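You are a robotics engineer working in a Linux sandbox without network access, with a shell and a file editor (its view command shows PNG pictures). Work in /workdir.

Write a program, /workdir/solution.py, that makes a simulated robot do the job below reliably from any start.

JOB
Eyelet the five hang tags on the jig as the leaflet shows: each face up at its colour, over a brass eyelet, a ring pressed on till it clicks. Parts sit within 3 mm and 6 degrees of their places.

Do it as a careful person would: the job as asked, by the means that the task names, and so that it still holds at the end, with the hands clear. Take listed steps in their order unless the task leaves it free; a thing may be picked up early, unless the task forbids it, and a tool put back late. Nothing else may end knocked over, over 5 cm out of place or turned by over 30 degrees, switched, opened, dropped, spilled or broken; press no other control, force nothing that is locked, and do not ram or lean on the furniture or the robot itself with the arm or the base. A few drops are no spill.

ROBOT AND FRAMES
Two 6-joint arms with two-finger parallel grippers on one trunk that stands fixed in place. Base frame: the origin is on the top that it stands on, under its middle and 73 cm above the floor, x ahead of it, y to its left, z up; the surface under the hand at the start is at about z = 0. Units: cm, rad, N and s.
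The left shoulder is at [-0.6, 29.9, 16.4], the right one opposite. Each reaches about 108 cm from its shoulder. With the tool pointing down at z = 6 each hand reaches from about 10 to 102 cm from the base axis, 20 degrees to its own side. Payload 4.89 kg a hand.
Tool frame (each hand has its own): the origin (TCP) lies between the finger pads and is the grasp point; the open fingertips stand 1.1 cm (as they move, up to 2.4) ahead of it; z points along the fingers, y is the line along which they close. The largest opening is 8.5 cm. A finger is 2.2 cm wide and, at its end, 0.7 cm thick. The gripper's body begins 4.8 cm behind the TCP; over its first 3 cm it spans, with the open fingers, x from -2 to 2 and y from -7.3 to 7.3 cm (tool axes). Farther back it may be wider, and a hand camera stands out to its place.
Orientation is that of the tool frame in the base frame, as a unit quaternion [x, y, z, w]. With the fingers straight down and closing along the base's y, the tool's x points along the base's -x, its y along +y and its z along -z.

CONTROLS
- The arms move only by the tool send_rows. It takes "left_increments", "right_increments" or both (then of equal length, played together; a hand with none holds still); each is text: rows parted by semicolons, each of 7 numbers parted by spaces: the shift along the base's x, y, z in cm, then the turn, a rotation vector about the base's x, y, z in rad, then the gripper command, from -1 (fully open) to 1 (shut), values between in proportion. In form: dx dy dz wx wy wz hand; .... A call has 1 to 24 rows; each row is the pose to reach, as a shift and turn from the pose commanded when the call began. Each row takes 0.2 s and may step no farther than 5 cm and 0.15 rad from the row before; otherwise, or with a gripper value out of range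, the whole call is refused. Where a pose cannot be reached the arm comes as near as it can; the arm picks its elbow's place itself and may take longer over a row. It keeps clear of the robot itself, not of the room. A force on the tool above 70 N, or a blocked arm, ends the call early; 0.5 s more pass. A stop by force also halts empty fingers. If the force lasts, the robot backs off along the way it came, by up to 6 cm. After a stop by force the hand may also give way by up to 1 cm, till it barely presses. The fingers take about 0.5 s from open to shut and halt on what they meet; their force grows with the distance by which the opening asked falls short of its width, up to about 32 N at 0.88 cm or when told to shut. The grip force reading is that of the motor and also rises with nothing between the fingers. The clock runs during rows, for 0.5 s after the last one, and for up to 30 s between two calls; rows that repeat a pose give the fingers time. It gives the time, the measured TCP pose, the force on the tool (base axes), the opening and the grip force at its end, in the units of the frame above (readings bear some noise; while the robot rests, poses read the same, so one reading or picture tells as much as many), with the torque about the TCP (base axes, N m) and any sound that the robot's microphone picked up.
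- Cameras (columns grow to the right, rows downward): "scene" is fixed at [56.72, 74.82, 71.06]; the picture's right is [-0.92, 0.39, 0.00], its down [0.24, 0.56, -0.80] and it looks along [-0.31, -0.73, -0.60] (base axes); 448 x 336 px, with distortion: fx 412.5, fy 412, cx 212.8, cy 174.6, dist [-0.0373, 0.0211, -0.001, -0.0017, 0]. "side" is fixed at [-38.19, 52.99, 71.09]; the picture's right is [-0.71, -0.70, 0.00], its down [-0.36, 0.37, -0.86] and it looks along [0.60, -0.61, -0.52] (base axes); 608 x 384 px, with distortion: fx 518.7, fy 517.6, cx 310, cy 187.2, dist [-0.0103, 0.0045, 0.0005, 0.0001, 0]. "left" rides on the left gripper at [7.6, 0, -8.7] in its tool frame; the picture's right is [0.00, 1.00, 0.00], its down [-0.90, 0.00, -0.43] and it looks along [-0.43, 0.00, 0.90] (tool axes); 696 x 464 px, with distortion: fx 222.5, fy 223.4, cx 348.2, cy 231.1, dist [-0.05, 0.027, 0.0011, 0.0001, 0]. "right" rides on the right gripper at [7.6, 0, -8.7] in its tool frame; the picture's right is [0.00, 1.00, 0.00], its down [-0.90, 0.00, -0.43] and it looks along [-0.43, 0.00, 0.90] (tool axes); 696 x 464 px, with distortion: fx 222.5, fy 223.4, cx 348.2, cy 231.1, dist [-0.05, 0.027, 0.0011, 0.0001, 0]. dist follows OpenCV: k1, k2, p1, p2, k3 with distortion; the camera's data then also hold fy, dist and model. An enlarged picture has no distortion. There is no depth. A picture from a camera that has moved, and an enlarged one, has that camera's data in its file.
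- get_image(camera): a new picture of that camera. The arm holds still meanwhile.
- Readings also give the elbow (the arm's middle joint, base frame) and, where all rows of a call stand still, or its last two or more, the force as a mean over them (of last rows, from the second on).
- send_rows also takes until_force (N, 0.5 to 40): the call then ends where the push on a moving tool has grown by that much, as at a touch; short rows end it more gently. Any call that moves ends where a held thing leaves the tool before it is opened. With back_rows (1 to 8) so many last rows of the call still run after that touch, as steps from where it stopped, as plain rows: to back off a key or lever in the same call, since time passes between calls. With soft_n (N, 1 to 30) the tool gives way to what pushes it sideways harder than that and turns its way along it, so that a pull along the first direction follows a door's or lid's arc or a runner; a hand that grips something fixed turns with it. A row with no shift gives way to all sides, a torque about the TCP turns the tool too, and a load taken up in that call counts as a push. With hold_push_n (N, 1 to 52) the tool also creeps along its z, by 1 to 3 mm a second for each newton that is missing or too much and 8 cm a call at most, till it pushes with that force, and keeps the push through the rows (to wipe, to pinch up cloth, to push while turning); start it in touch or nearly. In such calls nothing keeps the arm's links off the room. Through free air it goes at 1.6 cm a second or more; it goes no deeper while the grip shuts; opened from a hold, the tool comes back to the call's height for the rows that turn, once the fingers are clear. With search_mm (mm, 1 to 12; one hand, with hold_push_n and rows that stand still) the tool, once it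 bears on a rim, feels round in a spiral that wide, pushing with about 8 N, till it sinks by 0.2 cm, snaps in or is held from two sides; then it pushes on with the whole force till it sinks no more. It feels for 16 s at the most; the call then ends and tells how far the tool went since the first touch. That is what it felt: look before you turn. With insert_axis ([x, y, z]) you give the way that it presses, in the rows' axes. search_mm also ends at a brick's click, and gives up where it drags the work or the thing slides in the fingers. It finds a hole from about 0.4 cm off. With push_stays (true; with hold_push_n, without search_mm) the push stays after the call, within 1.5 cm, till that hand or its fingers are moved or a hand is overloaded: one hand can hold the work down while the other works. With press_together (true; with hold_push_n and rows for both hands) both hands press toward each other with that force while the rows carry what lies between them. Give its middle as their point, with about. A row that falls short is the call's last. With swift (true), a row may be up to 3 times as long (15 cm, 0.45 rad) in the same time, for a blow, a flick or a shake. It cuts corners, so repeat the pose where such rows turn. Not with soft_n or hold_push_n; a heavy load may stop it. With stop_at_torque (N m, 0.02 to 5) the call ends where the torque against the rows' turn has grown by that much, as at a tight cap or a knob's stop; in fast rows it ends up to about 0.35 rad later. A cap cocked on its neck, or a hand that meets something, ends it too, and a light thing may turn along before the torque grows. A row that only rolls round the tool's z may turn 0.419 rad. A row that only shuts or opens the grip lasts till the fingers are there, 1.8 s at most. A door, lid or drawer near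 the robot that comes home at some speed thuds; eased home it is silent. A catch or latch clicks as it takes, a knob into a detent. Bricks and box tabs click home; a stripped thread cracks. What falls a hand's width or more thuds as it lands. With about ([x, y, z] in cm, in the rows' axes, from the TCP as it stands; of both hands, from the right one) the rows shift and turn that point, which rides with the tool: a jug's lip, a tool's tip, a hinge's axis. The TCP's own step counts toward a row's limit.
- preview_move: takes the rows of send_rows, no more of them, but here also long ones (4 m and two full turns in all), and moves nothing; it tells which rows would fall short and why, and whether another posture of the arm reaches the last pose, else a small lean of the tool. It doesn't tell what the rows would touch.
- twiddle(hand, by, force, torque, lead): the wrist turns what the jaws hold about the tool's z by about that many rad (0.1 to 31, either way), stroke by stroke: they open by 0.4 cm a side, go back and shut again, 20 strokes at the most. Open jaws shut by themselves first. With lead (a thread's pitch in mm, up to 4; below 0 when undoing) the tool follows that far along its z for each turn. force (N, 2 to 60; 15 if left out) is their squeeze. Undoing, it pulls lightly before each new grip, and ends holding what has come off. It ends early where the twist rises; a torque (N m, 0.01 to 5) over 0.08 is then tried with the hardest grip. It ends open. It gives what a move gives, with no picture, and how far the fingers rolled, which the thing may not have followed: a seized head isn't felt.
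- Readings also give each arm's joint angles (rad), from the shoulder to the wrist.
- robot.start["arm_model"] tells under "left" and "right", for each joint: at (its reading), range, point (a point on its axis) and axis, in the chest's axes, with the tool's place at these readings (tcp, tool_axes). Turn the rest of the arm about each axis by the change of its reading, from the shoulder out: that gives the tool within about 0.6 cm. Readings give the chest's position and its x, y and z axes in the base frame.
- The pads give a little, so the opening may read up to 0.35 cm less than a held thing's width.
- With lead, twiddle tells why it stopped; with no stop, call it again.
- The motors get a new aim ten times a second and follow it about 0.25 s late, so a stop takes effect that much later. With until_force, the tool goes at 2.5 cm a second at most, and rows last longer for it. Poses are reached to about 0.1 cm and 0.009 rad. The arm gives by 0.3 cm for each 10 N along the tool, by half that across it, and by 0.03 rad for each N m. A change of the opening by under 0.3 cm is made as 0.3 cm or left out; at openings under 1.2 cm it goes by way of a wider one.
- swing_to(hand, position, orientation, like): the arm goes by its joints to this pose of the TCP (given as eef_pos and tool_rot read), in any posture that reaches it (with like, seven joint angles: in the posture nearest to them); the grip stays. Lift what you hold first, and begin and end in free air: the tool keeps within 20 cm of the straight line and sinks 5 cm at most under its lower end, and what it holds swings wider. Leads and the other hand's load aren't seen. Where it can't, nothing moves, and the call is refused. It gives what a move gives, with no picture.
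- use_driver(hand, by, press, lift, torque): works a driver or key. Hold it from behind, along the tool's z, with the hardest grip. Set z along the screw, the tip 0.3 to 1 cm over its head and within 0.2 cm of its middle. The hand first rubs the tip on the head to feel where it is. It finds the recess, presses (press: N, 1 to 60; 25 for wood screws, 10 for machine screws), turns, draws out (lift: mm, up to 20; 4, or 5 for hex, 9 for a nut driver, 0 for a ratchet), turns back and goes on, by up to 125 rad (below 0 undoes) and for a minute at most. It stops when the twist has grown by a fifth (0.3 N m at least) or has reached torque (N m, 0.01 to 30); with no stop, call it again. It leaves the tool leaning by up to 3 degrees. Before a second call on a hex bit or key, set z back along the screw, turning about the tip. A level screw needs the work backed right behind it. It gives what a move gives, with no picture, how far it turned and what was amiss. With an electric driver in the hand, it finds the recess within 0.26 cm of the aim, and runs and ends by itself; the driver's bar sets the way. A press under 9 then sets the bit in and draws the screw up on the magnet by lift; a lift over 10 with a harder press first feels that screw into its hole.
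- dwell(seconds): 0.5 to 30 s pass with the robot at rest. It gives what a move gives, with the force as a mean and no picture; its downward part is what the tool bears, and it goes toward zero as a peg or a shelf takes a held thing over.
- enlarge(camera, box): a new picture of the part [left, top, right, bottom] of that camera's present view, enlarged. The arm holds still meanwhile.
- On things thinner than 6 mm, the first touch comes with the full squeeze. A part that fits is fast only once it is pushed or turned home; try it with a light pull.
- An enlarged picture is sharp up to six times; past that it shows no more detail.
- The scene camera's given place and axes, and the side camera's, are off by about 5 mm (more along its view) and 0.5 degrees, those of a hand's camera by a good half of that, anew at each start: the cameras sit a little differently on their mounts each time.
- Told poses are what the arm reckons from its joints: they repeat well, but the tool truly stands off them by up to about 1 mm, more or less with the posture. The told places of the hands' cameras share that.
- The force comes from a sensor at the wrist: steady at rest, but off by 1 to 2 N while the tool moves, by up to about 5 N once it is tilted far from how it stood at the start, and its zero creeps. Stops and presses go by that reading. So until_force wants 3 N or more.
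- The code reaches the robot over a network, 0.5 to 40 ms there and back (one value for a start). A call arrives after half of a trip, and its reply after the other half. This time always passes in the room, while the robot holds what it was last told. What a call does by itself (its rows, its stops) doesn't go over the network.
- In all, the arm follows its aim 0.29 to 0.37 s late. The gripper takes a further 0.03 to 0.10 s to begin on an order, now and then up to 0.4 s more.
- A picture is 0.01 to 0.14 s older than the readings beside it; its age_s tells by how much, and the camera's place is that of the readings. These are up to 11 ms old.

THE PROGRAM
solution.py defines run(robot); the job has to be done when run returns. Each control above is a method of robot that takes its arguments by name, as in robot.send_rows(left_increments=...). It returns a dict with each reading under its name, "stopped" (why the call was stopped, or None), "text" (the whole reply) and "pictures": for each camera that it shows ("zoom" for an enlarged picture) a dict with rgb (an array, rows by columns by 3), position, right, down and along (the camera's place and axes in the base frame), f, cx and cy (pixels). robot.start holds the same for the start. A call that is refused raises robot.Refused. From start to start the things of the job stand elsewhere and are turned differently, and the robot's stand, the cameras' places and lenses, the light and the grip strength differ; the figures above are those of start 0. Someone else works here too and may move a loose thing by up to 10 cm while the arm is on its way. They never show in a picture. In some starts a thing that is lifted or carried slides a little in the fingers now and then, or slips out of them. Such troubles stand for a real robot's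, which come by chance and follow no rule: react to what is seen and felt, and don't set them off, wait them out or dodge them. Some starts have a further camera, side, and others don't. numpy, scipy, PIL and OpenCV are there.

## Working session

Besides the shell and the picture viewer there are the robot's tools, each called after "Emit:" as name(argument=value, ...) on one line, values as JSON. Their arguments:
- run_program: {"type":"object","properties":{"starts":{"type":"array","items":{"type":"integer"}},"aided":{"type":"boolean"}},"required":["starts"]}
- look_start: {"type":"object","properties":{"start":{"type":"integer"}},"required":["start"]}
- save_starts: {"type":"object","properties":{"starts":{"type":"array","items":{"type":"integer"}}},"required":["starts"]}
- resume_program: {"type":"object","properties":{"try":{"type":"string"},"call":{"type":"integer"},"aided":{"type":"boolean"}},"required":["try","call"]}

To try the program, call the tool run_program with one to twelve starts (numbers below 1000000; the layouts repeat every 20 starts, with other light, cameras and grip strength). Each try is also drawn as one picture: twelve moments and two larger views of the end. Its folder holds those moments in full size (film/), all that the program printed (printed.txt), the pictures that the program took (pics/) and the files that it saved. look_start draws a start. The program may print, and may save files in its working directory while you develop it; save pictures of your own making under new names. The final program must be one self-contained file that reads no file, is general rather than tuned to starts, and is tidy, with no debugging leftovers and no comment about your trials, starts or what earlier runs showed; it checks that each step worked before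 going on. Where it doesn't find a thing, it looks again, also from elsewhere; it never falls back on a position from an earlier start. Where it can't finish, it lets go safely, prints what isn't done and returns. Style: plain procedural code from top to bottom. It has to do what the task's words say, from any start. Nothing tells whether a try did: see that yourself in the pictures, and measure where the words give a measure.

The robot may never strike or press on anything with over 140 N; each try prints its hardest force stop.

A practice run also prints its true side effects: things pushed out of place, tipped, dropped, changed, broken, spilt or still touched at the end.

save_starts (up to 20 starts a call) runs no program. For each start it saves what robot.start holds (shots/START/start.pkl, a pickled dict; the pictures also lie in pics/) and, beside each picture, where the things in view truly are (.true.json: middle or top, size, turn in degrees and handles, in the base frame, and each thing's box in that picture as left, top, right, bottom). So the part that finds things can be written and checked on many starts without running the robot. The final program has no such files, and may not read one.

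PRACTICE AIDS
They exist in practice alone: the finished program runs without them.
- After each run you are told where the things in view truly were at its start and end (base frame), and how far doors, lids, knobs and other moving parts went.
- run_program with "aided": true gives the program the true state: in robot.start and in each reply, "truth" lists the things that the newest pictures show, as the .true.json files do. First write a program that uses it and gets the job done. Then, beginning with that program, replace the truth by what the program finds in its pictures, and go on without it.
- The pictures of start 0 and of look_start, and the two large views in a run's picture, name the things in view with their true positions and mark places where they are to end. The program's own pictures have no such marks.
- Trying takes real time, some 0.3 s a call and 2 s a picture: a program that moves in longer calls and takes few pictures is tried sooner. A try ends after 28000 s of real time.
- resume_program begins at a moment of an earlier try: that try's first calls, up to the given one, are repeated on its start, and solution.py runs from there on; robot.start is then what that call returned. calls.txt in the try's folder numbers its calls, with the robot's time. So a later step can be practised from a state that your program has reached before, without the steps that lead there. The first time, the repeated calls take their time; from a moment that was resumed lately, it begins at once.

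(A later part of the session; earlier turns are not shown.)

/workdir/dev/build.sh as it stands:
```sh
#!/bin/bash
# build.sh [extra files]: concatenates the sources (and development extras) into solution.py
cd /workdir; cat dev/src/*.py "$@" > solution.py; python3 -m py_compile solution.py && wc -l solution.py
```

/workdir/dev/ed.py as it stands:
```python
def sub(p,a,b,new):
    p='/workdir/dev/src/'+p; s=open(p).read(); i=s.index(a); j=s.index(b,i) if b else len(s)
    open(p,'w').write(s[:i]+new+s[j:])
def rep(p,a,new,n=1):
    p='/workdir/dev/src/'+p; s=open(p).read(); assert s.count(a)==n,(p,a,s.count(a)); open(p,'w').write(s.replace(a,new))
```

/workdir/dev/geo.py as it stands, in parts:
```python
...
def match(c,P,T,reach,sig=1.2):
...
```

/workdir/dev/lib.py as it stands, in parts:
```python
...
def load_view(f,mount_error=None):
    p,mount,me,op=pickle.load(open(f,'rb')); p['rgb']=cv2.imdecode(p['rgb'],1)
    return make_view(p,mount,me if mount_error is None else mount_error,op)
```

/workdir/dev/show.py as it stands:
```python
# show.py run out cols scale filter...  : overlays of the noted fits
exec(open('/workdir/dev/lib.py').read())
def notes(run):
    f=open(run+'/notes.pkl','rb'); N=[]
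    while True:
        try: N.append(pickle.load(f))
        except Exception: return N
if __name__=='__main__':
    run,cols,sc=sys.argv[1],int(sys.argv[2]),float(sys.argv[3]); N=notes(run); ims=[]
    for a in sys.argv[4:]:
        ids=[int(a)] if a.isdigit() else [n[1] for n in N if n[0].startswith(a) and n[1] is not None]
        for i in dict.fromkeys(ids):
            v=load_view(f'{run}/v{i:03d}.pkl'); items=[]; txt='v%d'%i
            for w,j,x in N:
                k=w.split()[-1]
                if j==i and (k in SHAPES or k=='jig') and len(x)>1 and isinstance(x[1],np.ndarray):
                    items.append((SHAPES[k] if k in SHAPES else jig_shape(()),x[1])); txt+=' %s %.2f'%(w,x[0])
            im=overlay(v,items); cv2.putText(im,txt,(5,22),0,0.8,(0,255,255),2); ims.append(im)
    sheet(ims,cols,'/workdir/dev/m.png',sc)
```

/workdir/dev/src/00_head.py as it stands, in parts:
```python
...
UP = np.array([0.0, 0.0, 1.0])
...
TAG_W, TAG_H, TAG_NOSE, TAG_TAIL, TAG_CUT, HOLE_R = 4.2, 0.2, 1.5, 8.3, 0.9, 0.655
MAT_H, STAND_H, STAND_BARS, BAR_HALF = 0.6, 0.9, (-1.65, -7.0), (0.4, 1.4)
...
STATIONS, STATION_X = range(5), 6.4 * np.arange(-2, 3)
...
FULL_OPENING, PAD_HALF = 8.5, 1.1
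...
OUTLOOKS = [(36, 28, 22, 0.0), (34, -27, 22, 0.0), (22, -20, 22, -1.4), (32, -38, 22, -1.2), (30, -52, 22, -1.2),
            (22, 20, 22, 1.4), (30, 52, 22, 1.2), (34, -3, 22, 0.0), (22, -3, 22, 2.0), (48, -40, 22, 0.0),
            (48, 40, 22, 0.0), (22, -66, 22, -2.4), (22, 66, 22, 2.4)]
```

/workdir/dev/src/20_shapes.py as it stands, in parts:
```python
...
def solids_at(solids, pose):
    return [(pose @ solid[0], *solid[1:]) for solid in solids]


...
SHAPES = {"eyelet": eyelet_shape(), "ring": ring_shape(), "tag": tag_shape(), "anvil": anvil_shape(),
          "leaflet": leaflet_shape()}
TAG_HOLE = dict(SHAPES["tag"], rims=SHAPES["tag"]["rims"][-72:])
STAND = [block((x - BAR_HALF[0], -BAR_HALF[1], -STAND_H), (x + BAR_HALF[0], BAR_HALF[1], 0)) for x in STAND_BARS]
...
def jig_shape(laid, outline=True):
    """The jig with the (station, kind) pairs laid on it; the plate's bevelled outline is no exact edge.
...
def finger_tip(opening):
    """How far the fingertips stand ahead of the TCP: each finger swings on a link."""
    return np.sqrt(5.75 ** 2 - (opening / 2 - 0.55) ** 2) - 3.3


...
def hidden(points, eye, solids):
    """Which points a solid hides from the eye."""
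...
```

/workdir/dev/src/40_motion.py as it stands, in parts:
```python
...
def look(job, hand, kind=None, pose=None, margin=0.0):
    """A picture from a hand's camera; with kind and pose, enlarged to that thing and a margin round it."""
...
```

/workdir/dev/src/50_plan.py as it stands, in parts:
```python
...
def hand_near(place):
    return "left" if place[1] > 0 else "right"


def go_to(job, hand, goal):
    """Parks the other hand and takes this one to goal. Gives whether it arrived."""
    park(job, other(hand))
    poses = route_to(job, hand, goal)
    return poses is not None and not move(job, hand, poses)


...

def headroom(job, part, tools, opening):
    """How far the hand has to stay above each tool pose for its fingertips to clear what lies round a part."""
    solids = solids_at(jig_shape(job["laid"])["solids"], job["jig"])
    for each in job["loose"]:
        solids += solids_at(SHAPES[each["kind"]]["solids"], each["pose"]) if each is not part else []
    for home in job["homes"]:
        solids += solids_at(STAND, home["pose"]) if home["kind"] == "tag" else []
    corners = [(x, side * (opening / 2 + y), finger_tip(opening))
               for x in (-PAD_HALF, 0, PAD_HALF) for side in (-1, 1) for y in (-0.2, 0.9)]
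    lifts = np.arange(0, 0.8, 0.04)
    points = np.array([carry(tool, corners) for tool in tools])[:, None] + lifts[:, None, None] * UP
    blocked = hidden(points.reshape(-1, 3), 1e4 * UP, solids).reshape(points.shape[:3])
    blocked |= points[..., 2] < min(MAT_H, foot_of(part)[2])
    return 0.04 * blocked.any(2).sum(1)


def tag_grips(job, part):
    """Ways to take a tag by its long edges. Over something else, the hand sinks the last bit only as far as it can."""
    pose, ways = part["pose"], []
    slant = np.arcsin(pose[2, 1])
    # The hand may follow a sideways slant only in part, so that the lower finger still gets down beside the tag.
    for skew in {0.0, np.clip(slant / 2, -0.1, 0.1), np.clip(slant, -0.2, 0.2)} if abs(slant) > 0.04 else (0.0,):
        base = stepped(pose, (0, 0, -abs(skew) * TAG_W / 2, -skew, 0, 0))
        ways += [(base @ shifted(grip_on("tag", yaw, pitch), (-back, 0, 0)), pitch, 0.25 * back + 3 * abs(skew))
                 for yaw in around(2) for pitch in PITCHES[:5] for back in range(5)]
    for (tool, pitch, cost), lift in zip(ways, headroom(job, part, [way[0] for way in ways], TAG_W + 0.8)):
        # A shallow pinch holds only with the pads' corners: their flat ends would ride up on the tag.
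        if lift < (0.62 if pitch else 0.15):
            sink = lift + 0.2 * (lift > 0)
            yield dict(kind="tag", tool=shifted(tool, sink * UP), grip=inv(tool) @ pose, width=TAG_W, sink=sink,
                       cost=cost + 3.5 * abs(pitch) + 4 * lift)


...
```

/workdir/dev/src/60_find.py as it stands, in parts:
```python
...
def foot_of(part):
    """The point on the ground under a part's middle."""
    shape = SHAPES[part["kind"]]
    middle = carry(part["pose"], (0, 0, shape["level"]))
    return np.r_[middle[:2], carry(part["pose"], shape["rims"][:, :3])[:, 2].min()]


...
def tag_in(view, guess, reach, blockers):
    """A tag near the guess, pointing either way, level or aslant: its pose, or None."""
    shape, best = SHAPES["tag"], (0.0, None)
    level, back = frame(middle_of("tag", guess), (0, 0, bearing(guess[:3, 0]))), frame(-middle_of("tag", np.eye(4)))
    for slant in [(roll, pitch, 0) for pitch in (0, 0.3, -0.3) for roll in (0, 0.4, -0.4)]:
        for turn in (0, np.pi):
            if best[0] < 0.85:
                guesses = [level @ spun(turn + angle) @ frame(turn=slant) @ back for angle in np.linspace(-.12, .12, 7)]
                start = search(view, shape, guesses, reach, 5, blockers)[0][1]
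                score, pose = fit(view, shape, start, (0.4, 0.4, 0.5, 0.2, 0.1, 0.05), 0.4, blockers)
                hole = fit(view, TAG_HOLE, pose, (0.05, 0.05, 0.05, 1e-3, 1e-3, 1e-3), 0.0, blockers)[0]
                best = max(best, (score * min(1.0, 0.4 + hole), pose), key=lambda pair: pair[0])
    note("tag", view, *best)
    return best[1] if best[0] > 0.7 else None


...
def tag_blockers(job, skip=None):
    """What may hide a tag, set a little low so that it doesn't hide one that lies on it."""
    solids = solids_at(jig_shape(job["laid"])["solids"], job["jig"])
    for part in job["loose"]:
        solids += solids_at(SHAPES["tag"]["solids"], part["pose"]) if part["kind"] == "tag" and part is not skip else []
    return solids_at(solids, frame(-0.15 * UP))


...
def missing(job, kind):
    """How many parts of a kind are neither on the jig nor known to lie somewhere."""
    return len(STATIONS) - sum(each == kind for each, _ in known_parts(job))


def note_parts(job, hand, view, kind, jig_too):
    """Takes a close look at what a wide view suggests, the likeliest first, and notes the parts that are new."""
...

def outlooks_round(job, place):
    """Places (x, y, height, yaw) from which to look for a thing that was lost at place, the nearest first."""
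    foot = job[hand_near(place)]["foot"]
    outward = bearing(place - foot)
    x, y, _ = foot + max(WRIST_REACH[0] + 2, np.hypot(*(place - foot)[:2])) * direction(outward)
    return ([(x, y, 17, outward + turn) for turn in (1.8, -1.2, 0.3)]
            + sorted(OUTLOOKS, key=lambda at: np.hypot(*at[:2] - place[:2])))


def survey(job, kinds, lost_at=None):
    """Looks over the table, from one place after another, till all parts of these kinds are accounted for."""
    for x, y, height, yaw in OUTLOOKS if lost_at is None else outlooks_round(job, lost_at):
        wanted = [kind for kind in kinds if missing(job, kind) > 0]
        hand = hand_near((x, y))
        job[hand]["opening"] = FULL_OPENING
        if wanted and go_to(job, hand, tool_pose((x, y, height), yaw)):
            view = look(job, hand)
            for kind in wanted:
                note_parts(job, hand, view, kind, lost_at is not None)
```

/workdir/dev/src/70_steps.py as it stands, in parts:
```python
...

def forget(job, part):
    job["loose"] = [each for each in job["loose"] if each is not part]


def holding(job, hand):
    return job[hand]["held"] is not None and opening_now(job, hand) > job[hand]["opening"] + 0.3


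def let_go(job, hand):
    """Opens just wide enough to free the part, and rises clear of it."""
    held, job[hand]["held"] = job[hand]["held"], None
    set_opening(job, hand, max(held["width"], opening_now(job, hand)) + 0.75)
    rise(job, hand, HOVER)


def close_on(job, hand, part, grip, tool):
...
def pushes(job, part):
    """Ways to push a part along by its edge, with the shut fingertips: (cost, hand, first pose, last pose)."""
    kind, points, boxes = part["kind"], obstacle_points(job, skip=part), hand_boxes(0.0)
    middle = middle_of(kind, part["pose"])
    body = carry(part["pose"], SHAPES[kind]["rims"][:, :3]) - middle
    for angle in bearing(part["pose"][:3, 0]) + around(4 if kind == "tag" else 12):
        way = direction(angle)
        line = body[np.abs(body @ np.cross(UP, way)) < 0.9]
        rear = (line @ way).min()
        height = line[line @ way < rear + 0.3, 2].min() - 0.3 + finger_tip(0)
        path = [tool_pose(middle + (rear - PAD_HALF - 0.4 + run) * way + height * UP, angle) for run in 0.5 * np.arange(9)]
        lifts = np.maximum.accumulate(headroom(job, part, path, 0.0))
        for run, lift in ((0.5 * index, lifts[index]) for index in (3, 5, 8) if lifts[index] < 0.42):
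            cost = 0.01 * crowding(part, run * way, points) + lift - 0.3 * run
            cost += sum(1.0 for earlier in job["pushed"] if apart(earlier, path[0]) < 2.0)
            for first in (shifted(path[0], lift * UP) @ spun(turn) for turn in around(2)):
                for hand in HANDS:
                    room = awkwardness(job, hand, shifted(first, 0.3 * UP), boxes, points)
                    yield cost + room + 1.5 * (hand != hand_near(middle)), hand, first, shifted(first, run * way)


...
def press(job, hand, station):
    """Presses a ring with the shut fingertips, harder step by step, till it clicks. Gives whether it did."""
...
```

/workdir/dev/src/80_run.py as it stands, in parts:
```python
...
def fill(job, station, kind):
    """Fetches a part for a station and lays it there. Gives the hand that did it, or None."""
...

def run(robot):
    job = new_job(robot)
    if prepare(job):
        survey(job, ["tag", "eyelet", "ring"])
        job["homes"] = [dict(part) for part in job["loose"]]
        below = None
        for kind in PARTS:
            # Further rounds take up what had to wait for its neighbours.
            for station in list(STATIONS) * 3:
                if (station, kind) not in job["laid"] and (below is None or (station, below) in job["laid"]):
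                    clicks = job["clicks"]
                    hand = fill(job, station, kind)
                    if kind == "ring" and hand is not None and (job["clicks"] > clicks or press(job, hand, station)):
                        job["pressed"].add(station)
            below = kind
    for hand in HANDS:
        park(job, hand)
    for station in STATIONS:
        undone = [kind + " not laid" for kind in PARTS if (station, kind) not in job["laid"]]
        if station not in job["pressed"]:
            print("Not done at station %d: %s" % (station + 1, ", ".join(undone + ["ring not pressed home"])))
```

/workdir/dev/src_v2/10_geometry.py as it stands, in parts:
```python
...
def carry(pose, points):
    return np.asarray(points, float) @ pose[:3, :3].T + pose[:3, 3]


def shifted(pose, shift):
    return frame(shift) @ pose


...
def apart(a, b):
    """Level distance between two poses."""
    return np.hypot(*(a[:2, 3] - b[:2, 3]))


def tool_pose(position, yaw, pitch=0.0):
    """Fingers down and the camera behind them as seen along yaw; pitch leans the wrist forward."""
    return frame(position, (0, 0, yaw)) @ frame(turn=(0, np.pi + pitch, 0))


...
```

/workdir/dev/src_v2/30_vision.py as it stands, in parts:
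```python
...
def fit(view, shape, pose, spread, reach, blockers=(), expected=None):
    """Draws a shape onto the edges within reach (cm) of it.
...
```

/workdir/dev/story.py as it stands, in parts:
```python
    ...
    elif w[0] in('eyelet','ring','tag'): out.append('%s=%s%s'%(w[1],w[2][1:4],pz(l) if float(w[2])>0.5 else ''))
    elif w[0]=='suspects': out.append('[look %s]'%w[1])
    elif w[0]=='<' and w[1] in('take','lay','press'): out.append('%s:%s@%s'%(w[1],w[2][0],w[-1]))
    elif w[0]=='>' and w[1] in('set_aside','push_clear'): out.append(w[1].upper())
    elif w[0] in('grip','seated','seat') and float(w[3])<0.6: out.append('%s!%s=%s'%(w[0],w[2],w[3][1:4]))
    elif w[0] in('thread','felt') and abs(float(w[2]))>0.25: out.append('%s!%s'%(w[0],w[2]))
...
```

```bash
cd /workdir; sed -i "s/^    elif w\[0\] in('grip','seated','seat') and/    elif w[:2]==['grip','plan']: out.append('sink'+w[6])\n    elif w[0] in('grip','seated','seat') and/" dev/story.py; for s in 206 209 212; do echo; echo == $s; python3 dev/story.py 022_start$s tag | sed -E 's/(\[look v[0-9]+\] ){3,}/[looks..] /g' | cut -c1-2200; done
```

```text
== 206

0 tag: v054=.92(27.2 28.4 1.50 t0.00) sink0.00 take:T@c200 DROP[39.3 28.2 1.8] [look v055] v056=.81(42.4 26.5 1.54 t0.01) v057=.93(42.4 26.4 1.66 t0.00) sink0.00 take:T@c216 DROP[34.4 31.1 1.8] [look v058] v059=.93(37.5 32.5 1.11 t0.24) v060=.94(37.5 32.5 1.09 t0.24) sink0.40 take:T@c232 lay:T@c243 
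1 tag: v065=.98(40.2 20.9 1.52 t0.00) sink0.00 take:T@c252 DROP[38.9 29.4 1.8] [look v066] v067=.90(41.8 27.5 1.72 t0.01) v068=.96(41.8 27.5 1.68 t0.01) sink0.44 take:F@c269 [look v069] v070=.87(41.8 26.9 1.71 t0.01) v071=.95(41.9 26.9 1.67 t0.00) sink0.00 take:F@c283 [look v072] v073=.91(40.8 28.2 1.69 t0.01) PUSH_CLEAR [look v074] v075=.94(37.4 28.0 1.72 t0.01) v076=.92(37.5 28.0 1.68 t0.00) sink0.64 take:T@c308 DROP[38.3 29.3 1.8] [look v077] v078=.97(41.3 27.6 1.80 t0.26) 
2 tag: v079=.92(27.2 35.5 1.50 t0.01) sink0.00 take:T@c324 DROP[23.1 22.6 1.7] [look v080] v081=.90(26.1 24.4 1.72 t0.02) v082=.88(26.1 24.4 1.72 t0.00) sink0.48 take:F@c341 [look v083] v084=.91(26.8 23.5 1.72 t0.01) v085=.91(26.8 23.5 1.67 t0.01) sink0.52 take:T@c354 DROP[36.7 29.  1.7] [look v086] v087=.57(39.6 27.2 2.17 t0.31) v088=.81(39.4 27.1 2.63 t0.27) v089=.93(39.5 27.2 2.19 t0.23) sink0.28 take:T@c371 lay:T@c382 
3 tag: v094=.94(27.4 21.0 1.50 t0.00) sink0.00 take:T@c391 DROP[40.2 32.1 1.7] [look v095] v096=.88(43.6 31.7 1.01 t0.19) v097=.95(43.6 31.7 1.00 t0.18) sink0.68 take:T@c407 lay:T@c418 
4 tag: 
1 tag: 
4 tag: 
1 tag: 
4 tag:

== 209

0 tag: v055=.91(32.2 18.4 1.54 t0.01) sink0.00 take:T@c195 DROP[31.7 18.1 1.8] [look v056] v057=.87(35.1 18.0 0.89 t0.15) v058=.94(35.1 18.0 0.92 t0.16) sink0.00 take:T@c211 DROP[25.8 10.8 1.8] [look v059] v060=.93(29.2 10.4 1.77 t0.01) v061=.95(29.2 10.4 1.73 t0.01) sink0.64 take:T@c227 thread!1.227 thread!1.172 felt!1.164 thread!1.183 felt!1.184 thread!1.215 felt!1.197 SET_ASIDE lay:F@c272 [look v074] v075=.91(32.2 18.4 1.74 t0.02) v076=.94(32.2 18.4 1.74 t0.01) sink0.00 take:T@c285 thread!1.180 thread!1.207 felt!1.178 thread!1.179 felt!1.180 thread!1.165 felt!1.155 SET_ASIDE lay:F@c330 [look v089] v090=.90(32.3 18.3 1.76 t0.02) v091=.94(32.2 18.3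 1.75 t0.01) sink0.00 take:T@c343 thread!1.199 thread!1.180 felt!1.182 thread!1.195 felt!1.207 thread!1.175 felt!1.196 SET_ASIDE lay:F@c388 [look v104] v105=.91(32.1 18.3 1.82 t0.05) v106=.94(32.2 18.4 1.80 t0.02) sink0.00 take:T@c401 thread!0.424 lay:T@c412 
1 tag: v111=.96(45.2 10.9 1.58 t0.01) sink0.00 take:T@c421 DROP[28.5 10.2 1.8] [look v112] v113=.88(30.6 7.5 1.57 t0.02) v114=.96(30.6 7.5 1.58 t0.01) sink0.76 take:T@c437 DROP[27.5 22.5 1.8] [look v115] v116=.90(30.5 20.9 1.66 t0.02) v117=.94(30.5 20.9 1.61 t0.04) sink0.56 take:T@c453 grip!v119=.48 thread!1.422 thread!1.169 felt!0.362 lay:T@c474 
2 tag: v125=.90(32.0 25.1 1.53 t0.01) sink0.00 take:T@c483 DROP[45.2 20.5 1.7] [look v126] v127=.92(48.9 21.2 1.38 t0.37) v128=.89(48.9 21.2 1.41 t0.37) sink0.72 take:F@c500 [look v129] v130=.83(58.1 25.2 0.64 t0.04) v131=.90(58.1 25.2 0.61 t0.01) sink0.52 take:F@c514 [look v132] v133=.82(58.1 25.7 0.63 t0.03) v134=.90(58.1 25.6 0.61 t0.01) sink0.56 take:T@c527 DROP[31.4 14.2 1.8] [look v135] v136=.82(34.7 13.3 1.12 t0.27) PUSH_CLEAR PUSH_CLEAR PUSH_CLEAR PUSH_CLEAR PUSH_CLEAR PUSH_CLEAR PUSH_CLEAR PUSH_CLEAR PUSH_CLEAR 
3 tag: v137=.19 take:F@c538 [looks..] v141=.62(22.0 -0.4 2.63 t0.32) [looks..] v145=.43 [look v146] [look v147] v148=.33 v149=.36 v150=.34 [look v151] [look v152] v153=.37 [looks..] 
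4 tag: v160=.95(45.4 18.5 1.60 t0.01) sink0.00 take:T@c626 DROP[33.1 11.6 1.3] [look v161] v162=.92(35.1 9.1 2.07 t0.21) [look v163] v164=.56(21.6 -0.9 2.17 t0.31) v165=.35 [look v166] v167=.82(21.8 -0.7 2.37 t0.24) PUSH_CLEAR [look v168] v169=.88(35.7 9.7 1.61 t0.18) v170=.92(35.7 9.7 1.63 t0.17) sink0.24 take:T@c664 lay:T@c676 
2 tag: v175=.89(34.6 13.3 1.07 t0.22) sink0.60 take:T@c685 lay:T@c696 
3 tag: 
3 tag:

== 212

0 tag: v057=.91(32.3 33.4 1.52 t0.00) sink0.00 take:T@c198 DROP[45.4 30.2 1.7] [look v058] v059=.83(48.9 31.0 1.68 t0.01) v060=.93(48.9 31.0 1.75 t0.01) sink0.28 take:T@c215 DROP[41.8 33.3 1.7] [look v061] v062=.87(45.2 34.2 1.73 t0.02) v063=.92(45.1 34.2 1.72 t0.01) sink0.24 take:T@c231 lay:T@c243 
1 tag: v068=.98(45.3 25.9 1.55 t0.00) sink0.00 take:T@c253 DROP[28.2 37.6 1.7] [look v069] v070=.98(31.6 37.2 1.36 t0.32) v071=.97(31.5 37.2 1.32 t0.32) sink0.68 take:T@c269 DROP[32.5 42.4 1.7] [look v072] v073=.95(35.6 45.2 0.50 t0.23) v074=.93(35.6 45.2 0.51 t0.23) sink0.80 take:F@c286 [look v075] v076=.94(35.5 44.8 0.52 t0.24) v077=.91(35.5 44.8 0.55 t0.24) sink0.80 take:F@c300 [look v078] v079=.95(35.5 44.4 0.57 t0.26) PUSH_CLEAR [look v080] v081=.90(32.4 45.7 0.42 t0.19) v082=.91(32.4 45.7 0.43 t0.19) sink0.72 take:F@c326 [look v083] v084=.91(32.2 45.4 0.44 t0.20) PUSH_CLEAR [look v085] v086=.83(30.1 46.5 0.27 t0.17) PUSH_CLEAR [look v087] v088=.84(29.2 47.0 0.59 t0.08) v089=.95(29.2 46.9 0.56 t0.07) sink0.00 SLIP@c373 take:F@c375 [look v090] v091=.86(29.2 46.9 0.62 t0.08) v092=.95(29.2 46.9 0.56 t0.07) sink0.00 take:F@c399 [look v093] v094=.86(29.1 46.8 0.67 t0.08) PUSH_CLEAR [look v095] v096=.85(28.4 47.3 0.41 t0.09) v097=.89(28.4 47.3 0.38 t0.09) sink0.44 take:T@c428 lay:T@c439 
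2 tag: v101=.18 take:F@c444 [look v102] v103=.75(28.3 44.9 0.30 t0.22) v104=.86(28.4 44.8 0.44 t0.19) sink0.52 take:F@c456 [look v105] v106=.83(28.3 44.9 0.31 t0.22) v107=.87(28.4 44.8 0.45 t0.19) sink0.64 take:F@c470 [look v108] v109=.83(28.4 45.1 0.31 t0.19) PUSH_CLEAR v110=.86(28.4 45.1 0.43 t0.17) sink0.56 take:T@c487 DROP[29.3 41.3 1.7] [look v111] v112=.84(31.8 39.3 1.80 t0.16) PUSH_CLEAR [look v113] v114=.62(29.3 41.7 1.46 t0.16) v115=.59(29.4 41.6 1.67 t0.30) v116=.57(29.5 41.2 2.60 t0.27) v117=.55(29.5 41.2 2.78 t0.29) [look v118] v119=.94(29.3 41.7 1.42 t0.18) v120=.91(29.3 41.7 1.44 t0.17) sink0.28 take:T@c526 DROP[26.9 34.8 1.7] [look v121] v122=.89(30.3 35.7 1.15 t0.28) v123=.86(30.2 35.7 1.18 t0.27) sink0.52 take:T@c542 lay:T@c554 
3 tag: v128=.95(32.3 25.8 1.54 t0.01) sink0.00 take:T@c563 DROP[30.6 29.1 1.7] [look v129] v130=.84(33.4 27.0 1.47 t0.01) v131=.91(33.3 27.0 1.54 t0.01) sink0.00 take:T@c579 lay:T@c589 
4 tag: v135=.97(45.1 33.6 1.57 t0.00) sink0.00 take:T@c599 DROP[31.5 27.6 1.7] [look v136] v137=.98(35.0 26.9 1.38 t0.36) v138=.97(34.9 26.9 1.36 t0.36) sink0.68 take:T@c615 lay:T@c626
```

```bash
cd /workdir; cat > /tmp/t.py <<'EOF'
exec(open('/workdir/dev/lib.py').read())
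import re
def note(*a): pass
for run in ('022_start206','022_start209','022_start212'):
    last=None; print(run)
    for l in open(f'/workdir/runs/{run}/log.txt'):
        m=re.match(r'suspects v(\d+) tag',l)
        if m: last=last or int(m.group(1))
        m=re.match(r'< survey None c(\d+)',l)
        if m and last is not None:
            job=pickle.load(open(f'/workdir/runs/{run}/job{int(m.group(1)):04d}.pkl','rb')); v=load_view(f'/workdir/runs/{run}/v{last:03d}.pkl')
            out=[]
            for p in job['loose']:
                if p['kind']=='tag':
                    s,q=fit(v,SHAPES['tag'],p['pose'],(0.2,0.2,0.2,0.02,0.02,0.03),0.2,tag_blockers(job,p))
                    h=fit(v,TAG_HOLE,q,(0.05,0.05,0.05,1e-3,1e-3,1e-3),0.0,tag_blockers(job,p))[0]
                    out.append('%d:%.2f/%.2f(d%.0f)'%(p['station'],s,h,apart(p['pose'],v['camera'])))
            print('  v%03d'%last,*out); last=None
EOF
python3 /tmp/t.py
```

```text
022_start206
  v011 2:0.95/0.97(d8) 0:0.96/0.93(d1) 4:0.96/0.88(d12) 1:0.96/0.90(d14) 3:0.97/0.95(d7)
  v055 0:0.95/0.96(d7) 2:0.92/0.96(d21) 4:0.77/0.00(d9) 1:0.97/0.92(d1) 3:0.97/0.98(d13)
  v058 0:0.96/0.97(d8) 2:0.94/0.98(d14) 4:0.86/0.92(d6) 1:0.98/0.96(d6) 3:0.98/0.98(d9)
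  v066 1:0.93/0.80(d7) 2:0.93/0.96(d19) 4:0.67/0.00(d8) 3:0.97/0.97(d12)
  v069 1:0.96/0.87(d7) 2:0.93/0.97(d20) 4:0.56/0.00(d8) 3:0.97/0.97(d13)
  v072 1:0.97/0.96(d9) 2:0.92/0.98(d21) 4:0.59/0.00(d9) 3:0.97/0.97(d13)
  v074 1:0.96/0.91(d7) 2:0.93/0.97(d19) 4:0.23/0.30(d7) 3:0.97/0.98(d12)
  v077 1:0.96/0.95(d7) 2:0.92/0.96(d18) 4:0.38/0.00(d7) 3:0.97/0.98(d11)
  v080 2:0.96/0.97(d8) 1:0.96/0.00(d22) 4:0.45/0.00(d22) 3:0.79/0.97(d7)
  v083 2:0.95/0.97(d7) 1:0.96/0.00(d21) 4:0.39/0.00(d21) 3:0.76/0.98(d6)
  v086 2:0.88/0.98(d7) 1:0.92/0.82(d8) 4:0.36/0.00(d8) 3:0.98/0.98(d9)
  v095 3:0.97/0.98(d8) 1:0.36/0.11(d3) 4:0.27/0.00(d4)
022_start209
  v011 2:0.92/0.86(d5) 0:0.94/0.84(d11) 3:0.94/0.86(d18) 1:0.94/0.81(d24) 4:0.93/0.81(d20)
  v056 0:0.93/0.86(d8) 2:0.87/0.87(d14) 3:0.94/0.86(d2) 1:0.94/0.87(d15) 4:0.92/0.76(d16)
  v059 0:0.96/0.98(d9) 2:0.90/0.92(d23) 3:0.88/0.76(d12) 1:0.96/0.00(d24) 4:0.93/0.85(d27)
  v074 0:0.96/0.97(d8) 2:0.87/0.86(d15) 3:0.15/0.29(d5) 1:0.93/0.83(d18) 4:0.94/0.84(d19)
  v089 0:0.96/0.96(d8) 2:0.87/0.87(d15) 3:0.16/0.30(d5) 1:0.93/0.85(d18) 4:0.93/0.80(d19)
  v104 0:0.96/0.96(d8) 2:0.86/0.85(d15) 3:0.18/0.26(d5) 1:0.94/0.86(d18) 4:0.93/0.81(d19)
  v112 1:0.92/0.81(d8) 2:0.89/0.95(d24) 3:0.32/0.29(d11) 4:0.95/0.86(d26)
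  v115 1:0.94/0.83(d8) 2:0.81/0.89(d13) 3:0.12/0.23(d7) 4:0.94/0.84(d20)
  v126 2:0.87/0.94(d9) 3:0.20/0.47(d13) 4:0.91/0.77(d6)
  v129 2:0.87/0.87(d16) 3:0.19/0.42(d15) 4:0.72/0.80(d5)
  v132 2:0.86/0.88(d8) 3:0.00/0.00(d26) 4:0.63/0.84(d12)
  v135 2:0.92/0.96(d9) 3:0.25/0.43(d6) 4:0.95/0.86(d21)
  v138 2:0.88/0.94(d11) 4:0.95/0.85(d22)
  v161 3:0.92/0.94(d9) 4:0.94/0.82(d8) 2:0.64/0.32(d11)
  v168 4:0.93/0.81(d8) 3:0.93/0.95(d10) 2:0.57/0.00(d11)
022_start212
  v011 2:0.95/0.97(d13) 0:0.96/0.92(d7) 4:0.96/0.89(d18) 1:0.97/0.91(d17) 3:0.97/0.94(d5)
  v058 0:0.95/0.95(d8) 2:0.85/0.96(d23) 4:0.96/0.89(d10) 1:0.97/0.93(d3) 3:0.97/0.96(d15)
  v061 0:0.94/0.90(d8) 2:0.93/0.96(d19) 4:0.61/0.35(d7) 1:0.97/0.94(d1) 3:0.97/0.98(d12)
  v069 1:0.97/0.92(d8) 2:0.91/0.97(d11) 4:0.71/0.90(d14) 3:0.97/0.97(d4)
  v072 1:0.97/0.96(d10) 2:0.20/0.26(d6) 4:0.47/0.43(d11) 3:0.96/0.98(d10)
  v075 1:0.98/0.96(d7) 2:0.18/0.34(d6) 4:0.40/0.28(d9) 3:0.91/0.00(d13)
  v078 1:0.97/0.96(d7) 2:0.22/0.36(d6) 4:0.40/0.27(d9) 3:0.92/0.00(d13)
  v080 1:0.97/0.96(d10) 2:0.27/0.18(d6) 4:0.44/0.36(d9) 3:0.94/0.00(d12)
  v083 1:0.97/0.97(d7) 2:0.22/0.18(d3) 4:0.58/0.95(d12) 3:0.98/0.00(d13)
  v085 1:0.97/0.95(d10) 2:0.23/0.21(d4) 4:0.37/0.22(d12) 3:0.98/0.00(d13)
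  v087 1:0.97/0.94(d9) 2:0.12/0.17(d3) 4:0.43/0.00(d12) 3:0.97/0.00(d14)
  v090 1:0.98/0.95(d9) 2:0.16/0.20(d3) 4:0.44/0.00(d13) 3:0.97/0.00(d15)
  v093 1:0.98/0.95(d9) 2:0.20/0.20(d3) 4:0.43/0.00(d13) 3:0.97/0.00(d15)
  v095 1:0.98/0.96(d10) 2:0.19/0.19(d3) 4:0.43/0.00(d12) 3:0.97/0.00(d15)
  v102 2:0.92/0.96(d13) 4:0.54/0.75(d12) 3:0.97/0.98(d7)
  v105 2:0.89/0.96(d9) 4:0.38/0.25(d12) 3:0.98/0.00(d13)
  v108 2:0.86/0.95(d10) 4:0.55/0.93(d11) 3:0.98/0.00(d13)
  v111 2:0.94/0.98(d8) 4:0.69/0.93(d12) 3:0.97/0.98(d6)
  v113 2:0.93/0.98(d11) 4:0.62/0.85(d12) 3:0.98/0.98(d6)
  v121 2:0.90/0.98(d9) 4:0.94/0.94(d15) 3:0.97/0.95(d2)
  v129 3:0.97/0.96(d8) 4:0.91/0.86(d20)
  v136 4:0.98/0.95(d8)
```

```bash
cd /workdir; python3 dev/show.py runs/022_start206 3 0.7 67 70 73 75 77 78
```

```text
(no output)
```

View /workdir/dev/m.png

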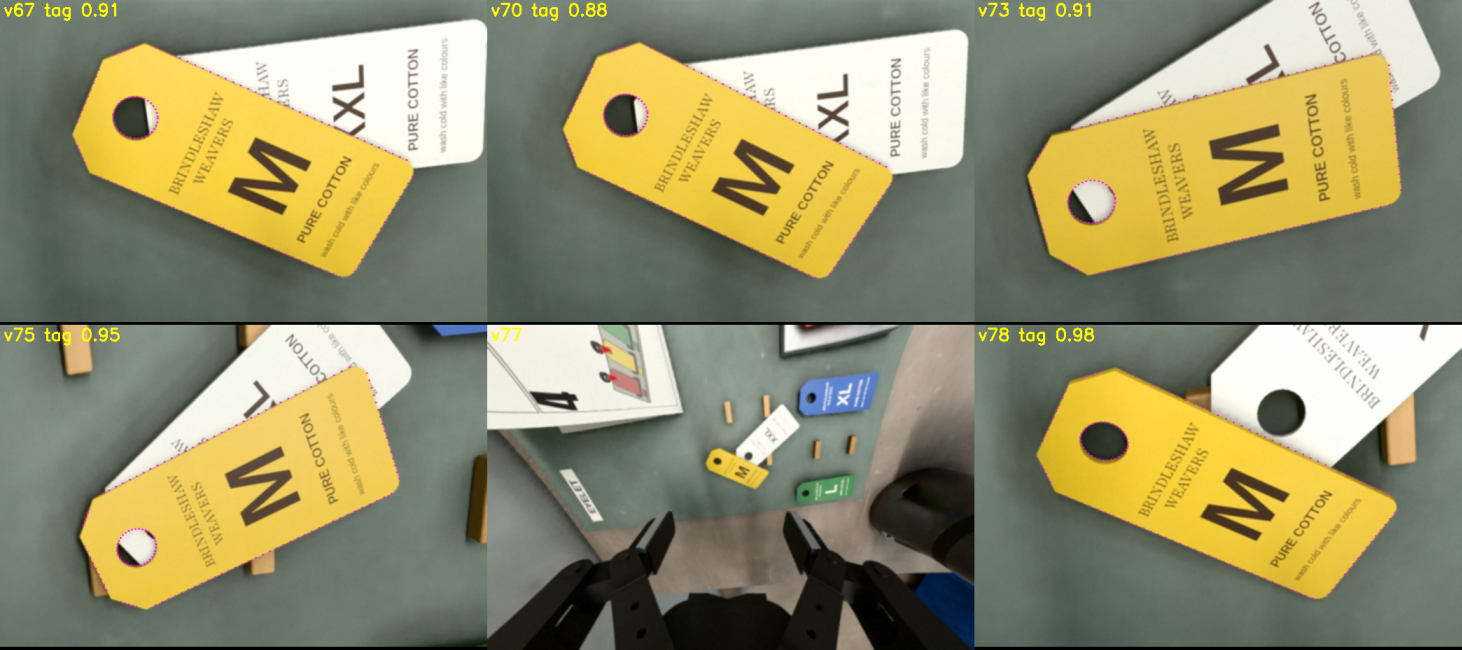

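```bash
cd /workdir; cat > /tmp/e5.py <<'EOF'
exec(open('/workdir/dev/ed.py').read())
sub('50_plan.py','def headroom','def tag_grips','''def headroom(job, part, tools, gap, shun=0.0):
    """How far the hand has to stay above each tool pose for its fingertips to clear what lies round a part.

    gap holds the narrowest and the widest opening; other loose parts count as higher by shun.
    """
    solids = solids_at(jig_shape(job["laid"])["solids"], job["jig"])
    for each in job["loose"]:
        solids += solids_at(SHAPES[each["kind"]]["solids"], shifted(each["pose"], shun * UP)) if each is not part else []
    for home in job["homes"]:
        solids += solids_at(STAND, home["pose"]) if home["kind"] == "tag" else []
    corners = [(x, side * y, finger_tip(gap[1])) for x in (-PAD_HALF, 0, PAD_HALF) for side in (-1, 1)
               for y in np.linspace(gap[0] / 2, gap[1] / 2 + 0.9, 3)]
    lifts = np.arange(0, 0.8, 0.04)
    points = np.array([carry(tool, corners) for tool in tools])[:, None] + lifts[:, None, None] * UP
    blocked = hidden(points.reshape(-1, 3), 1e4 * UP, solids).reshape(points.shape[:3])
    blocked |= points[..., 2] < min(MAT_H, foot_of(part)[2])
    return 0.04 * blocked.any(2).sum(1)


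''')
rep('50_plan.py','''    for (tool, pitch, cost), lift in zip(ways, headroom(job, part, [way[0] for way in ways], TAG_W + 0.8)):
        # A shallow pinch holds only with the pads' corners: their flat ends would ride up on the tag.
        if lift < (0.62 if pitch else 0.15):''','''    # Fingers that reach down to another tag would tip it or take it along.
    lifts = headroom(job, part, [tool for tool, _, _ in ways], (TAG_W - 0.4, TAG_W + 0.8), shun=0.4)
    for (tool, pitch, cost), lift in zip(ways, lifts):
        # A shallow pinch holds only with the pads' corners: their flat ends would ride up on the tag.
        if lift < (0.5 if pitch else 0.15):''')
rep('70_steps.py','headroom(job, part, path, 0.0)','headroom(job, part, path, (0.0, 0.0))')
rep('60_find.py','''                hole = fit(view, TAG_HOLE, pose, (0.05, 0.05, 0.05, 1e-3, 1e-3, 1e-3), 0.0, blockers)[0]
                best = max(best, (score * min(1.0, 0.4 + hole), pose), key=lambda pair: pair[0])
''','''                hole = fit(view, TAG_HOLE, pose, (0.05, 0.05, 0.05, 1e-3, 1e-3, 1e-3), 0.0, blockers)[0]
                covered = hidden(carry(pose, TAG_HOLE["rims"][:, :3]), view["camera"][:3, 3], blockers).mean() > 0.5
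                best = max(best, (score * min(1.0, 0.4 + max(hole, 0.5 * covered)), pose), key=lambda pair: pair[0])
''')
rep('60_find.py','''def outlooks_round(job, place):''','''def forget(job, part):
    job["loose"] = [each for each in job["loose"] if each is not part]


def recheck_tags(job, view, noted):
    """Forgets those of the tags noted earlier that a wide view shows to have been shifted since."""
    for part in noted:
        if part["kind"] == "tag" and apart(part["pose"], view["camera"]) < 18:
            spread = (0.2, 0.2, 0.2, 0.02, 0.02, 0.03)
            if 0 < fit(view, SHAPES["tag"], part["pose"], spread, 0.2, tag_blockers(job, part))[0] < 0.75:
                note("shifted", view, part["station"])
                forget(job, part)


def outlooks_round(job, place):''')
rep('70_steps.py','''def forget(job, part):
    job["loose"] = [each for each in job["loose"] if each is not part]


''','')
sub('60_find.py','def survey',None,'''def survey(job, kinds, lost_at=None):
    """Looks over the table, from one place after another, till all parts of these kinds are accounted for."""
    earlier = [part for part in job["loose"] if part["kind"] in kinds]
    for x, y, height, yaw in OUTLOOKS if lost_at is None else outlooks_round(job, lost_at):
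        wanted = [kind for kind in kinds if missing(job, kind) > 0]
        hand = hand_near((x, y))
        job[hand]["opening"] = FULL_OPENING
        if wanted and go_to(job, hand, tool_pose((x, y, height), yaw)):
            view = look(job, hand)
            for kind in wanted:
                note_parts(job, hand, view, kind, jig_too=bool(job["homes"]))
            recheck_tags(job, view, earlier)
            earlier = []
''')
rep('80_run.py','''            # Further rounds take up what had to wait for its neighbours.
            for station in list(STATIONS) * 3:
                if (station, kind) not in job["laid"] and (below is None or (station, below) in job["laid"]):
                    clicks = job["clicks"]
                    hand = fill(job, station, kind)
                    if kind == "ring" and hand is not None and (job["clicks"] > clicks or press(job, hand, station)):
                        job["pressed"].add(station)
''','''            # Further rounds look afresh and take up what had to wait for its neighbours.
            for _ in range(3):
                for station in STATIONS:
                    if (station, kind) not in job["laid"] and (below is None or (station, below) in job["laid"]):
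                        do_station(job, station, kind)
                job["loose"] = [part for part in job["loose"] if part["kind"] != kind]
''')
rep('80_run.py','''def run(robot):''','''def do_station(job, station, kind):
    """Lays a part at a station; a ring is pressed home too, unless it clicked as it was laid."""
    clicks = job["clicks"]
    hand = fill(job, station, kind)
    if kind == "ring" and hand is not None and (job["clicks"] > clicks or press(job, hand, station)):
        job["pressed"].add(station)


def run(robot):''')
EOF
python3 /tmp/e5.py; cat dev/src/80_run.py | sed -n 14,100p
```

```text
def fill(job, station, kind):
    """Fetches a part for a station and lays it there. Gives the hand that did it, or None."""
    lost_at = None
    for _ in range(14):
        if lost_at is not None or not parts_for(job, station, kind):
            survey(job, [kind], lost_at)
        parts = parts_for(job, station, kind)
        if not parts:
            return None
        part, target = parts[0], job["jig"] @ seat(station, kind)
        overturned = kind != "tag" and tilt(part["pose"]) > 0.7
        setbacks = failures(job, part)
        if overturned:
            grips, target = righting_grips(part), free_places(job, part)[setbacks % 6]
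        else:
            grips = tag_grips(job, part) if kind == "tag" else round_grips(part)
        plan, last_seen = plan_grip(job, part, grips, target), part["pose"]
        if setbacks % 3 == 2 or setbacks and plan is None:
            push_clear(job, part)
        elif plan is None:
            job["failed"].append(frame(middle_of(kind, part["pose"])))
        elif take(job, part, *plan):
            hand = plan[0]
            if overturned:
                set_aside(job, hand)
            elif lay(job, hand, station):
                job["laid"].add((station, kind))
                return hand
            last_seen = tool_now(job, hand)
        lost_at = last_seen[:3, 3] if missing(job, kind) > 0 else None
    return None


def parts_for(job, station, kind):
    """The loose parts that would do, but for a tag under another. The one found last may lie in the way: it is first."""
    parts = [part for part in job["loose"] if part["kind"] == kind and part["station"] in (None, station)]
    if kind == "tag":
        face = grid(-3.4, 0, 4.7, 1.9, TAG_H + 0.1)
        parts = [part for part in parts
                 if not hidden(carry(part["pose"], face), 1e3 * UP, tag_blockers(job, part)).any()]
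    return sorted(parts, key=lambda part: failures(job, part))


def do_station(job, station, kind):
    """Lays a part at a station; a ring is pressed home too, unless it clicked as it was laid."""
    clicks = job["clicks"]
    hand = fill(job, station, kind)
    if kind == "ring" and hand is not None and (job["clicks"] > clicks or press(job, hand, station)):
        job["pressed"].add(station)


def run(robot):
    job = new_job(robot)
    if prepare(job):
        survey(job, ["tag", "eyelet", "ring"])
        job["homes"] = [dict(part) for part in job["loose"]]
        below = None
        for kind in PARTS:
            # Further rounds look afresh and take up what had to wait for its neighbours.
            for _ in range(3):
                for station in STATIONS:
                    if (station, kind) not in job["laid"] and (below is None or (station, below) in job["laid"]):
                        do_station(job, station, kind)
                job["loose"] = [part for part in job["loose"] if part["kind"] != kind]
            below = kind
    for hand in HANDS:
        park(job, hand)
    for station in STATIONS:
        undone = [kind + " not laid" for kind in PARTS if (station, kind) not in job["laid"]]
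        if station not in job["pressed"]:
            print("Not done at station %d: %s" % (station + 1, ", ".join(undone + ["ring not pressed home"])))
```

```bash
cd /workdir; sed -i "s/^    elif w\[0\]=='suspects'/    elif w[0]=='shifted': out.append('SHIFTED'+w[2])\n    elif w[0]=='suspects'/" dev/story.py; bash dev/build.sh dev/dbg.py dev/drop2.py; python3 /tmp/t.py >/dev/null
```

```text
1736 solution.py
```

Emit:
run_program(starts=[206,209,215])

```text
start 206: the program ran to its end; ended at 1246 s after 875 calls; force stops 0; side effects: none; picture: runs/023_start206/film.png
truly, at the start (base frame, cm): eyelet jig middle [24.6, -1.0, 2.3], turned -90.0 degrees; brass eyelet middle [15.4, -22.5, 1.1], turned 86.0 degrees; red hang tag middle [23.8, 28.2, 1.6], turned -87.0 degrees; brass eyelet middle [3.7, -22.2, 0.6], turned 167.0 degrees; yellow hang tag middle [36.8, 21.0, 1.6], turned -92.0 degrees; brass eyelet middle [16.3, -34.6, 1.2], turned 119.0 degrees; green hang tag middle [23.8, 35.4, 1.6], turned -88.0 degrees; brass eyelet middle [26.3, -22.5, 1.2], turned -90.0 degrees; blue hang tag middle [23.8, 21.0, 1.6], turned -93.0 degrees; brass eyelet middle [26.3, -28.0, 1.2], turned -90.0 degrees; white hang tag middle [36.8, 28.2, 1.6], turned -89.0 degrees; black snap ring middle [32.3, -22.5, 1.1], turned -90.0 degrees; black snap ring middle [31.4, -28.8, 1.1], turned -73.0 degrees; black snap ring middle [31.8, -37.6, 1.1], turned -10.0 degrees; black snap ring middle [40.4, -20.5, 1.1], turned -123.0 degrees; black snap ring middle [38.1, -31.6, 1.1], turned 170.0 degrees
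truly, at the end (base frame, cm): eyelet jig middle [24.6, -1.1, 2.3], turned -90.0 degrees; brass eyelet middle [28.3, 11.7, 3.6], turned 85.0 degrees; red hang tag middle [24.9, 11.6, 3.3], turned -91.0 degrees; brass eyelet middle [28.4, -1.1, 3.6], turned 145.0 degrees; yellow hang tag middle [25.0, 5.2, 3.3], turned -90.0 degrees; brass eyelet middle [28.4, 5.3, 3.6], turned 142.0 degrees; green hang tag middle [25.1, -1.0, 3.3], turned -90.0 degrees; brass eyelet middle [28.4, -7.5, 3.6], turned -68.0 degrees; blue hang tag middle [17.4, 17.3, 0.7], turned -89.0 degrees; brass eyelet middle [28.4, -13.9, 3.6], turned -68.0 degrees; white hang tag middle [25.0, -13.9, 3.3], turned -90.0 degrees; black snap ring middle [32.3, -22.5, 1.1], turned -90.0 degrees; black snap ring middle [31.4, -28.8, 1.1], turned -73.0 degrees; black snap ring middle [31.8, -37.6, 1.1], turned -10.0 degrees; black snap ring middle [40.4, -20.5, 1.1], turned -123.0 degrees; black snap ring middle [38.1, -31.6, 1.1], turned 170.0 degrees
Not done at station 1: ring not laid, ring not pressed home
Not done at station 2: ring not laid, ring not pressed home
Not done at station 3: ring not laid, ring not pressed home
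Not done at station 4: tag not laid, ring not laid, ring not pressed home
Not done at station 5: ring not laid, ring not pressed home

start 209: the program ran to its end; ended at 1603 s after 1117 calls; force stops 1, the hardest at 70 N; side effects: none; picture: runs/023_start209/film.png
truly, at the start (base frame, cm): eyelet jig middle [27.3, -11.0, 2.1], turned -26.0 degrees; brass eyelet middle [25.7, -34.1, 1.2], turned -93.0 degrees; red hang tag middle [28.8, 18.2, 1.6], turned -87.0 degrees; brass eyelet middle [21.4, -38.5, 1.2], turned -98.0 degrees; yellow hang tag middle [41.8, 11.0, 1.6], turned -92.0 degrees; brass eyelet middle [22.7, -56.8, 0.6], turned -57.0 degrees; green hang tag middle [28.8, 25.4, 1.6], turned -88.0 degrees; brass eyelet middle [31.3, -32.5, 1.2], turned -90.0 degrees; blue hang tag middle [28.8, 11.0, 1.6], turned -93.0 degrees; brass eyelet middle [32.2, -41.1, 1.2], turned 65.0 degrees; white hang tag middle [41.8, 18.2, 1.6], turned -89.0 degrees; black snap ring middle [37.3, -32.5, 1.1], turned -90.0 degrees; black snap ring middle [37.3, -38.0, 1.1], turned -90.0 degrees; black snap ring middle [35.1, -46.6, 1.1], turned 89.0 degrees; black snap ring middle [41.5, -29.4, 1.1], turned -146.0 degrees; black snap ring middle [43.7, -36.8, 1.1], turned -163.0 degrees
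truly, at the end (base frame, cm): eyelet jig middle [27.3, -11.0, 2.1], turned -26.0 degrees; brass eyelet middle [34.7, -10.3, 3.6], turned -29.0 degrees; red hang tag middle [16.0, -4.9, 3.0], turned -26.0 degrees; brass eyelet middle [17.5, -1.9, 3.4], turned -40.0 degrees; yellow hang tag middle [21.7, -7.8, 3.1], turned -27.0 degrees; brass eyelet middle [29.0, -7.5, 3.5], turned 52.0 degrees; green hang tag middle [22.8, 31.3, 0.1], turned -89.0 degrees; brass eyelet middle [40.5, -13.2, 3.6], turned -139.0 degrees; blue hang tag middle [33.3, -13.4, 3.2], turned -26.0 degrees; brass eyelet middle [23.2, -4.7, 3.4], turned 129.0 degrees; white hang tag middle [39.1, -16.2, 3.3], turned -26.0 degrees; black snap ring middle [37.3, -32.5, 1.1], turned -90.0 degrees; black snap ring middle [37.3, -38.0, 1.1], turned -90.0 degrees; black snap ring middle [35.1, -46.6, 1.1], turned 89.0 degrees; black snap ring middle [41.5, -29.4, 1.1], turned -146.0 degrees; black snap ring middle [43.7, -36.8, 1.1], turned -163.0 degrees
Not done at station 1: ring not laid, ring not pressed home
Not done at station 2: ring not laid, ring not pressed home
Not done at station 3: tag not laid, ring not laid, ring not pressed home
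Not done at station 4: ring not laid, ring not pressed home
Not done at station 5: ring not laid, ring not pressed home

start 215: the program ran to its end; ended at 2173 s after 1379 calls; force stops 0; side effects: none; picture: runs/023_start215/film.png
truly, at the start (base frame, cm): eyelet jig middle [24.6, -6.0, 2.3], turned -90.0 degrees; brass eyelet middle [20.8, -27.5, 1.2], turned -90.0 degrees; red hang tag middle [23.8, 23.2, 1.6], turned -87.0 degrees; brass eyelet middle [20.8, -33.0, 1.2], turned -90.0 degrees; yellow hang tag middle [36.8, 16.0, 1.6], turned -92.0 degrees; brass eyelet middle [16.6, -37.6, 1.2], turned -19.0 degrees; green hang tag middle [23.8, 30.4, 1.6], turned -88.0 degrees; brass eyelet middle [24.8, -25.9, 1.2], turned 26.0 degrees; blue hang tag middle [23.8, 16.0, 1.6], turned -93.0 degrees; brass eyelet middle [26.3, -33.0, 1.2], turned -90.0 degrees; white hang tag middle [36.8, 23.2, 1.6], turned -89.0 degrees; black snap ring middle [32.3, -27.5, 1.1], turned -90.0 degrees; black snap ring middle [32.3, -33.0, 1.1], turned -90.0 degrees; black snap ring middle [29.4, -45.6, 1.1], turned 135.0 degrees; black snap ring middle [36.4, -29.3, 1.1], turned 83.0 degrees; black snap ring middle [40.9, -34.0, 1.1], turned 41.0 degrees
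truly, at the end (base frame, cm): eyelet jig middle [24.6, -6.0, 2.3], turned -90.0 degrees; brass eyelet middle [28.4, -12.4, 3.6], turned -68.0 degrees; red hang tag middle [38.6, 19.4, 1.4], turned -69.0 degrees; brass eyelet middle [28.4, 0.4, 3.6], turned -45.0 degrees; yellow hang tag middle [39.7, 18.2, 1.4], turned -91.0 degrees; brass eyelet middle [28.4, 6.8, 3.6], turned 12.0 degrees; green hang tag middle [49.9, 14.4, 0.7], turned -93.0 degrees; brass eyelet middle [28.4, -18.8, 3.6], turned 0.0 degrees; blue hang tag middle [25.0, -12.4, 3.3], turned -90.0 degrees; brass eyelet middle [28.4, -6.0, 3.6], turned -46.0 degrees; white hang tag middle [25.0, -18.7, 3.3], turned -90.0 degrees; black snap ring middle [32.3, -27.5, 1.1], turned -90.0 degrees; black snap ring middle [32.3, -33.0, 1.1], turned -90.0 degrees; black snap ring middle [29.4, -45.6, 1.1], turned 135.0 degrees; black snap ring middle [36.4, -29.3, 1.1], turned 83.0 degrees; black snap ring middle [40.9, -34.0, 1.1], turned 41.0 degrees
Not done at station 1: tag not laid, ring not laid, ring not pressed home
Not done at station 2: tag not laid, ring not laid, ring not pressed home
Not done at station 3: tag not laid, ring not laid, ring not pressed home
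Not done at station 4: ring not laid, ring not pressed home
Not done at station 5: ring not laid, ring not pressed home
```

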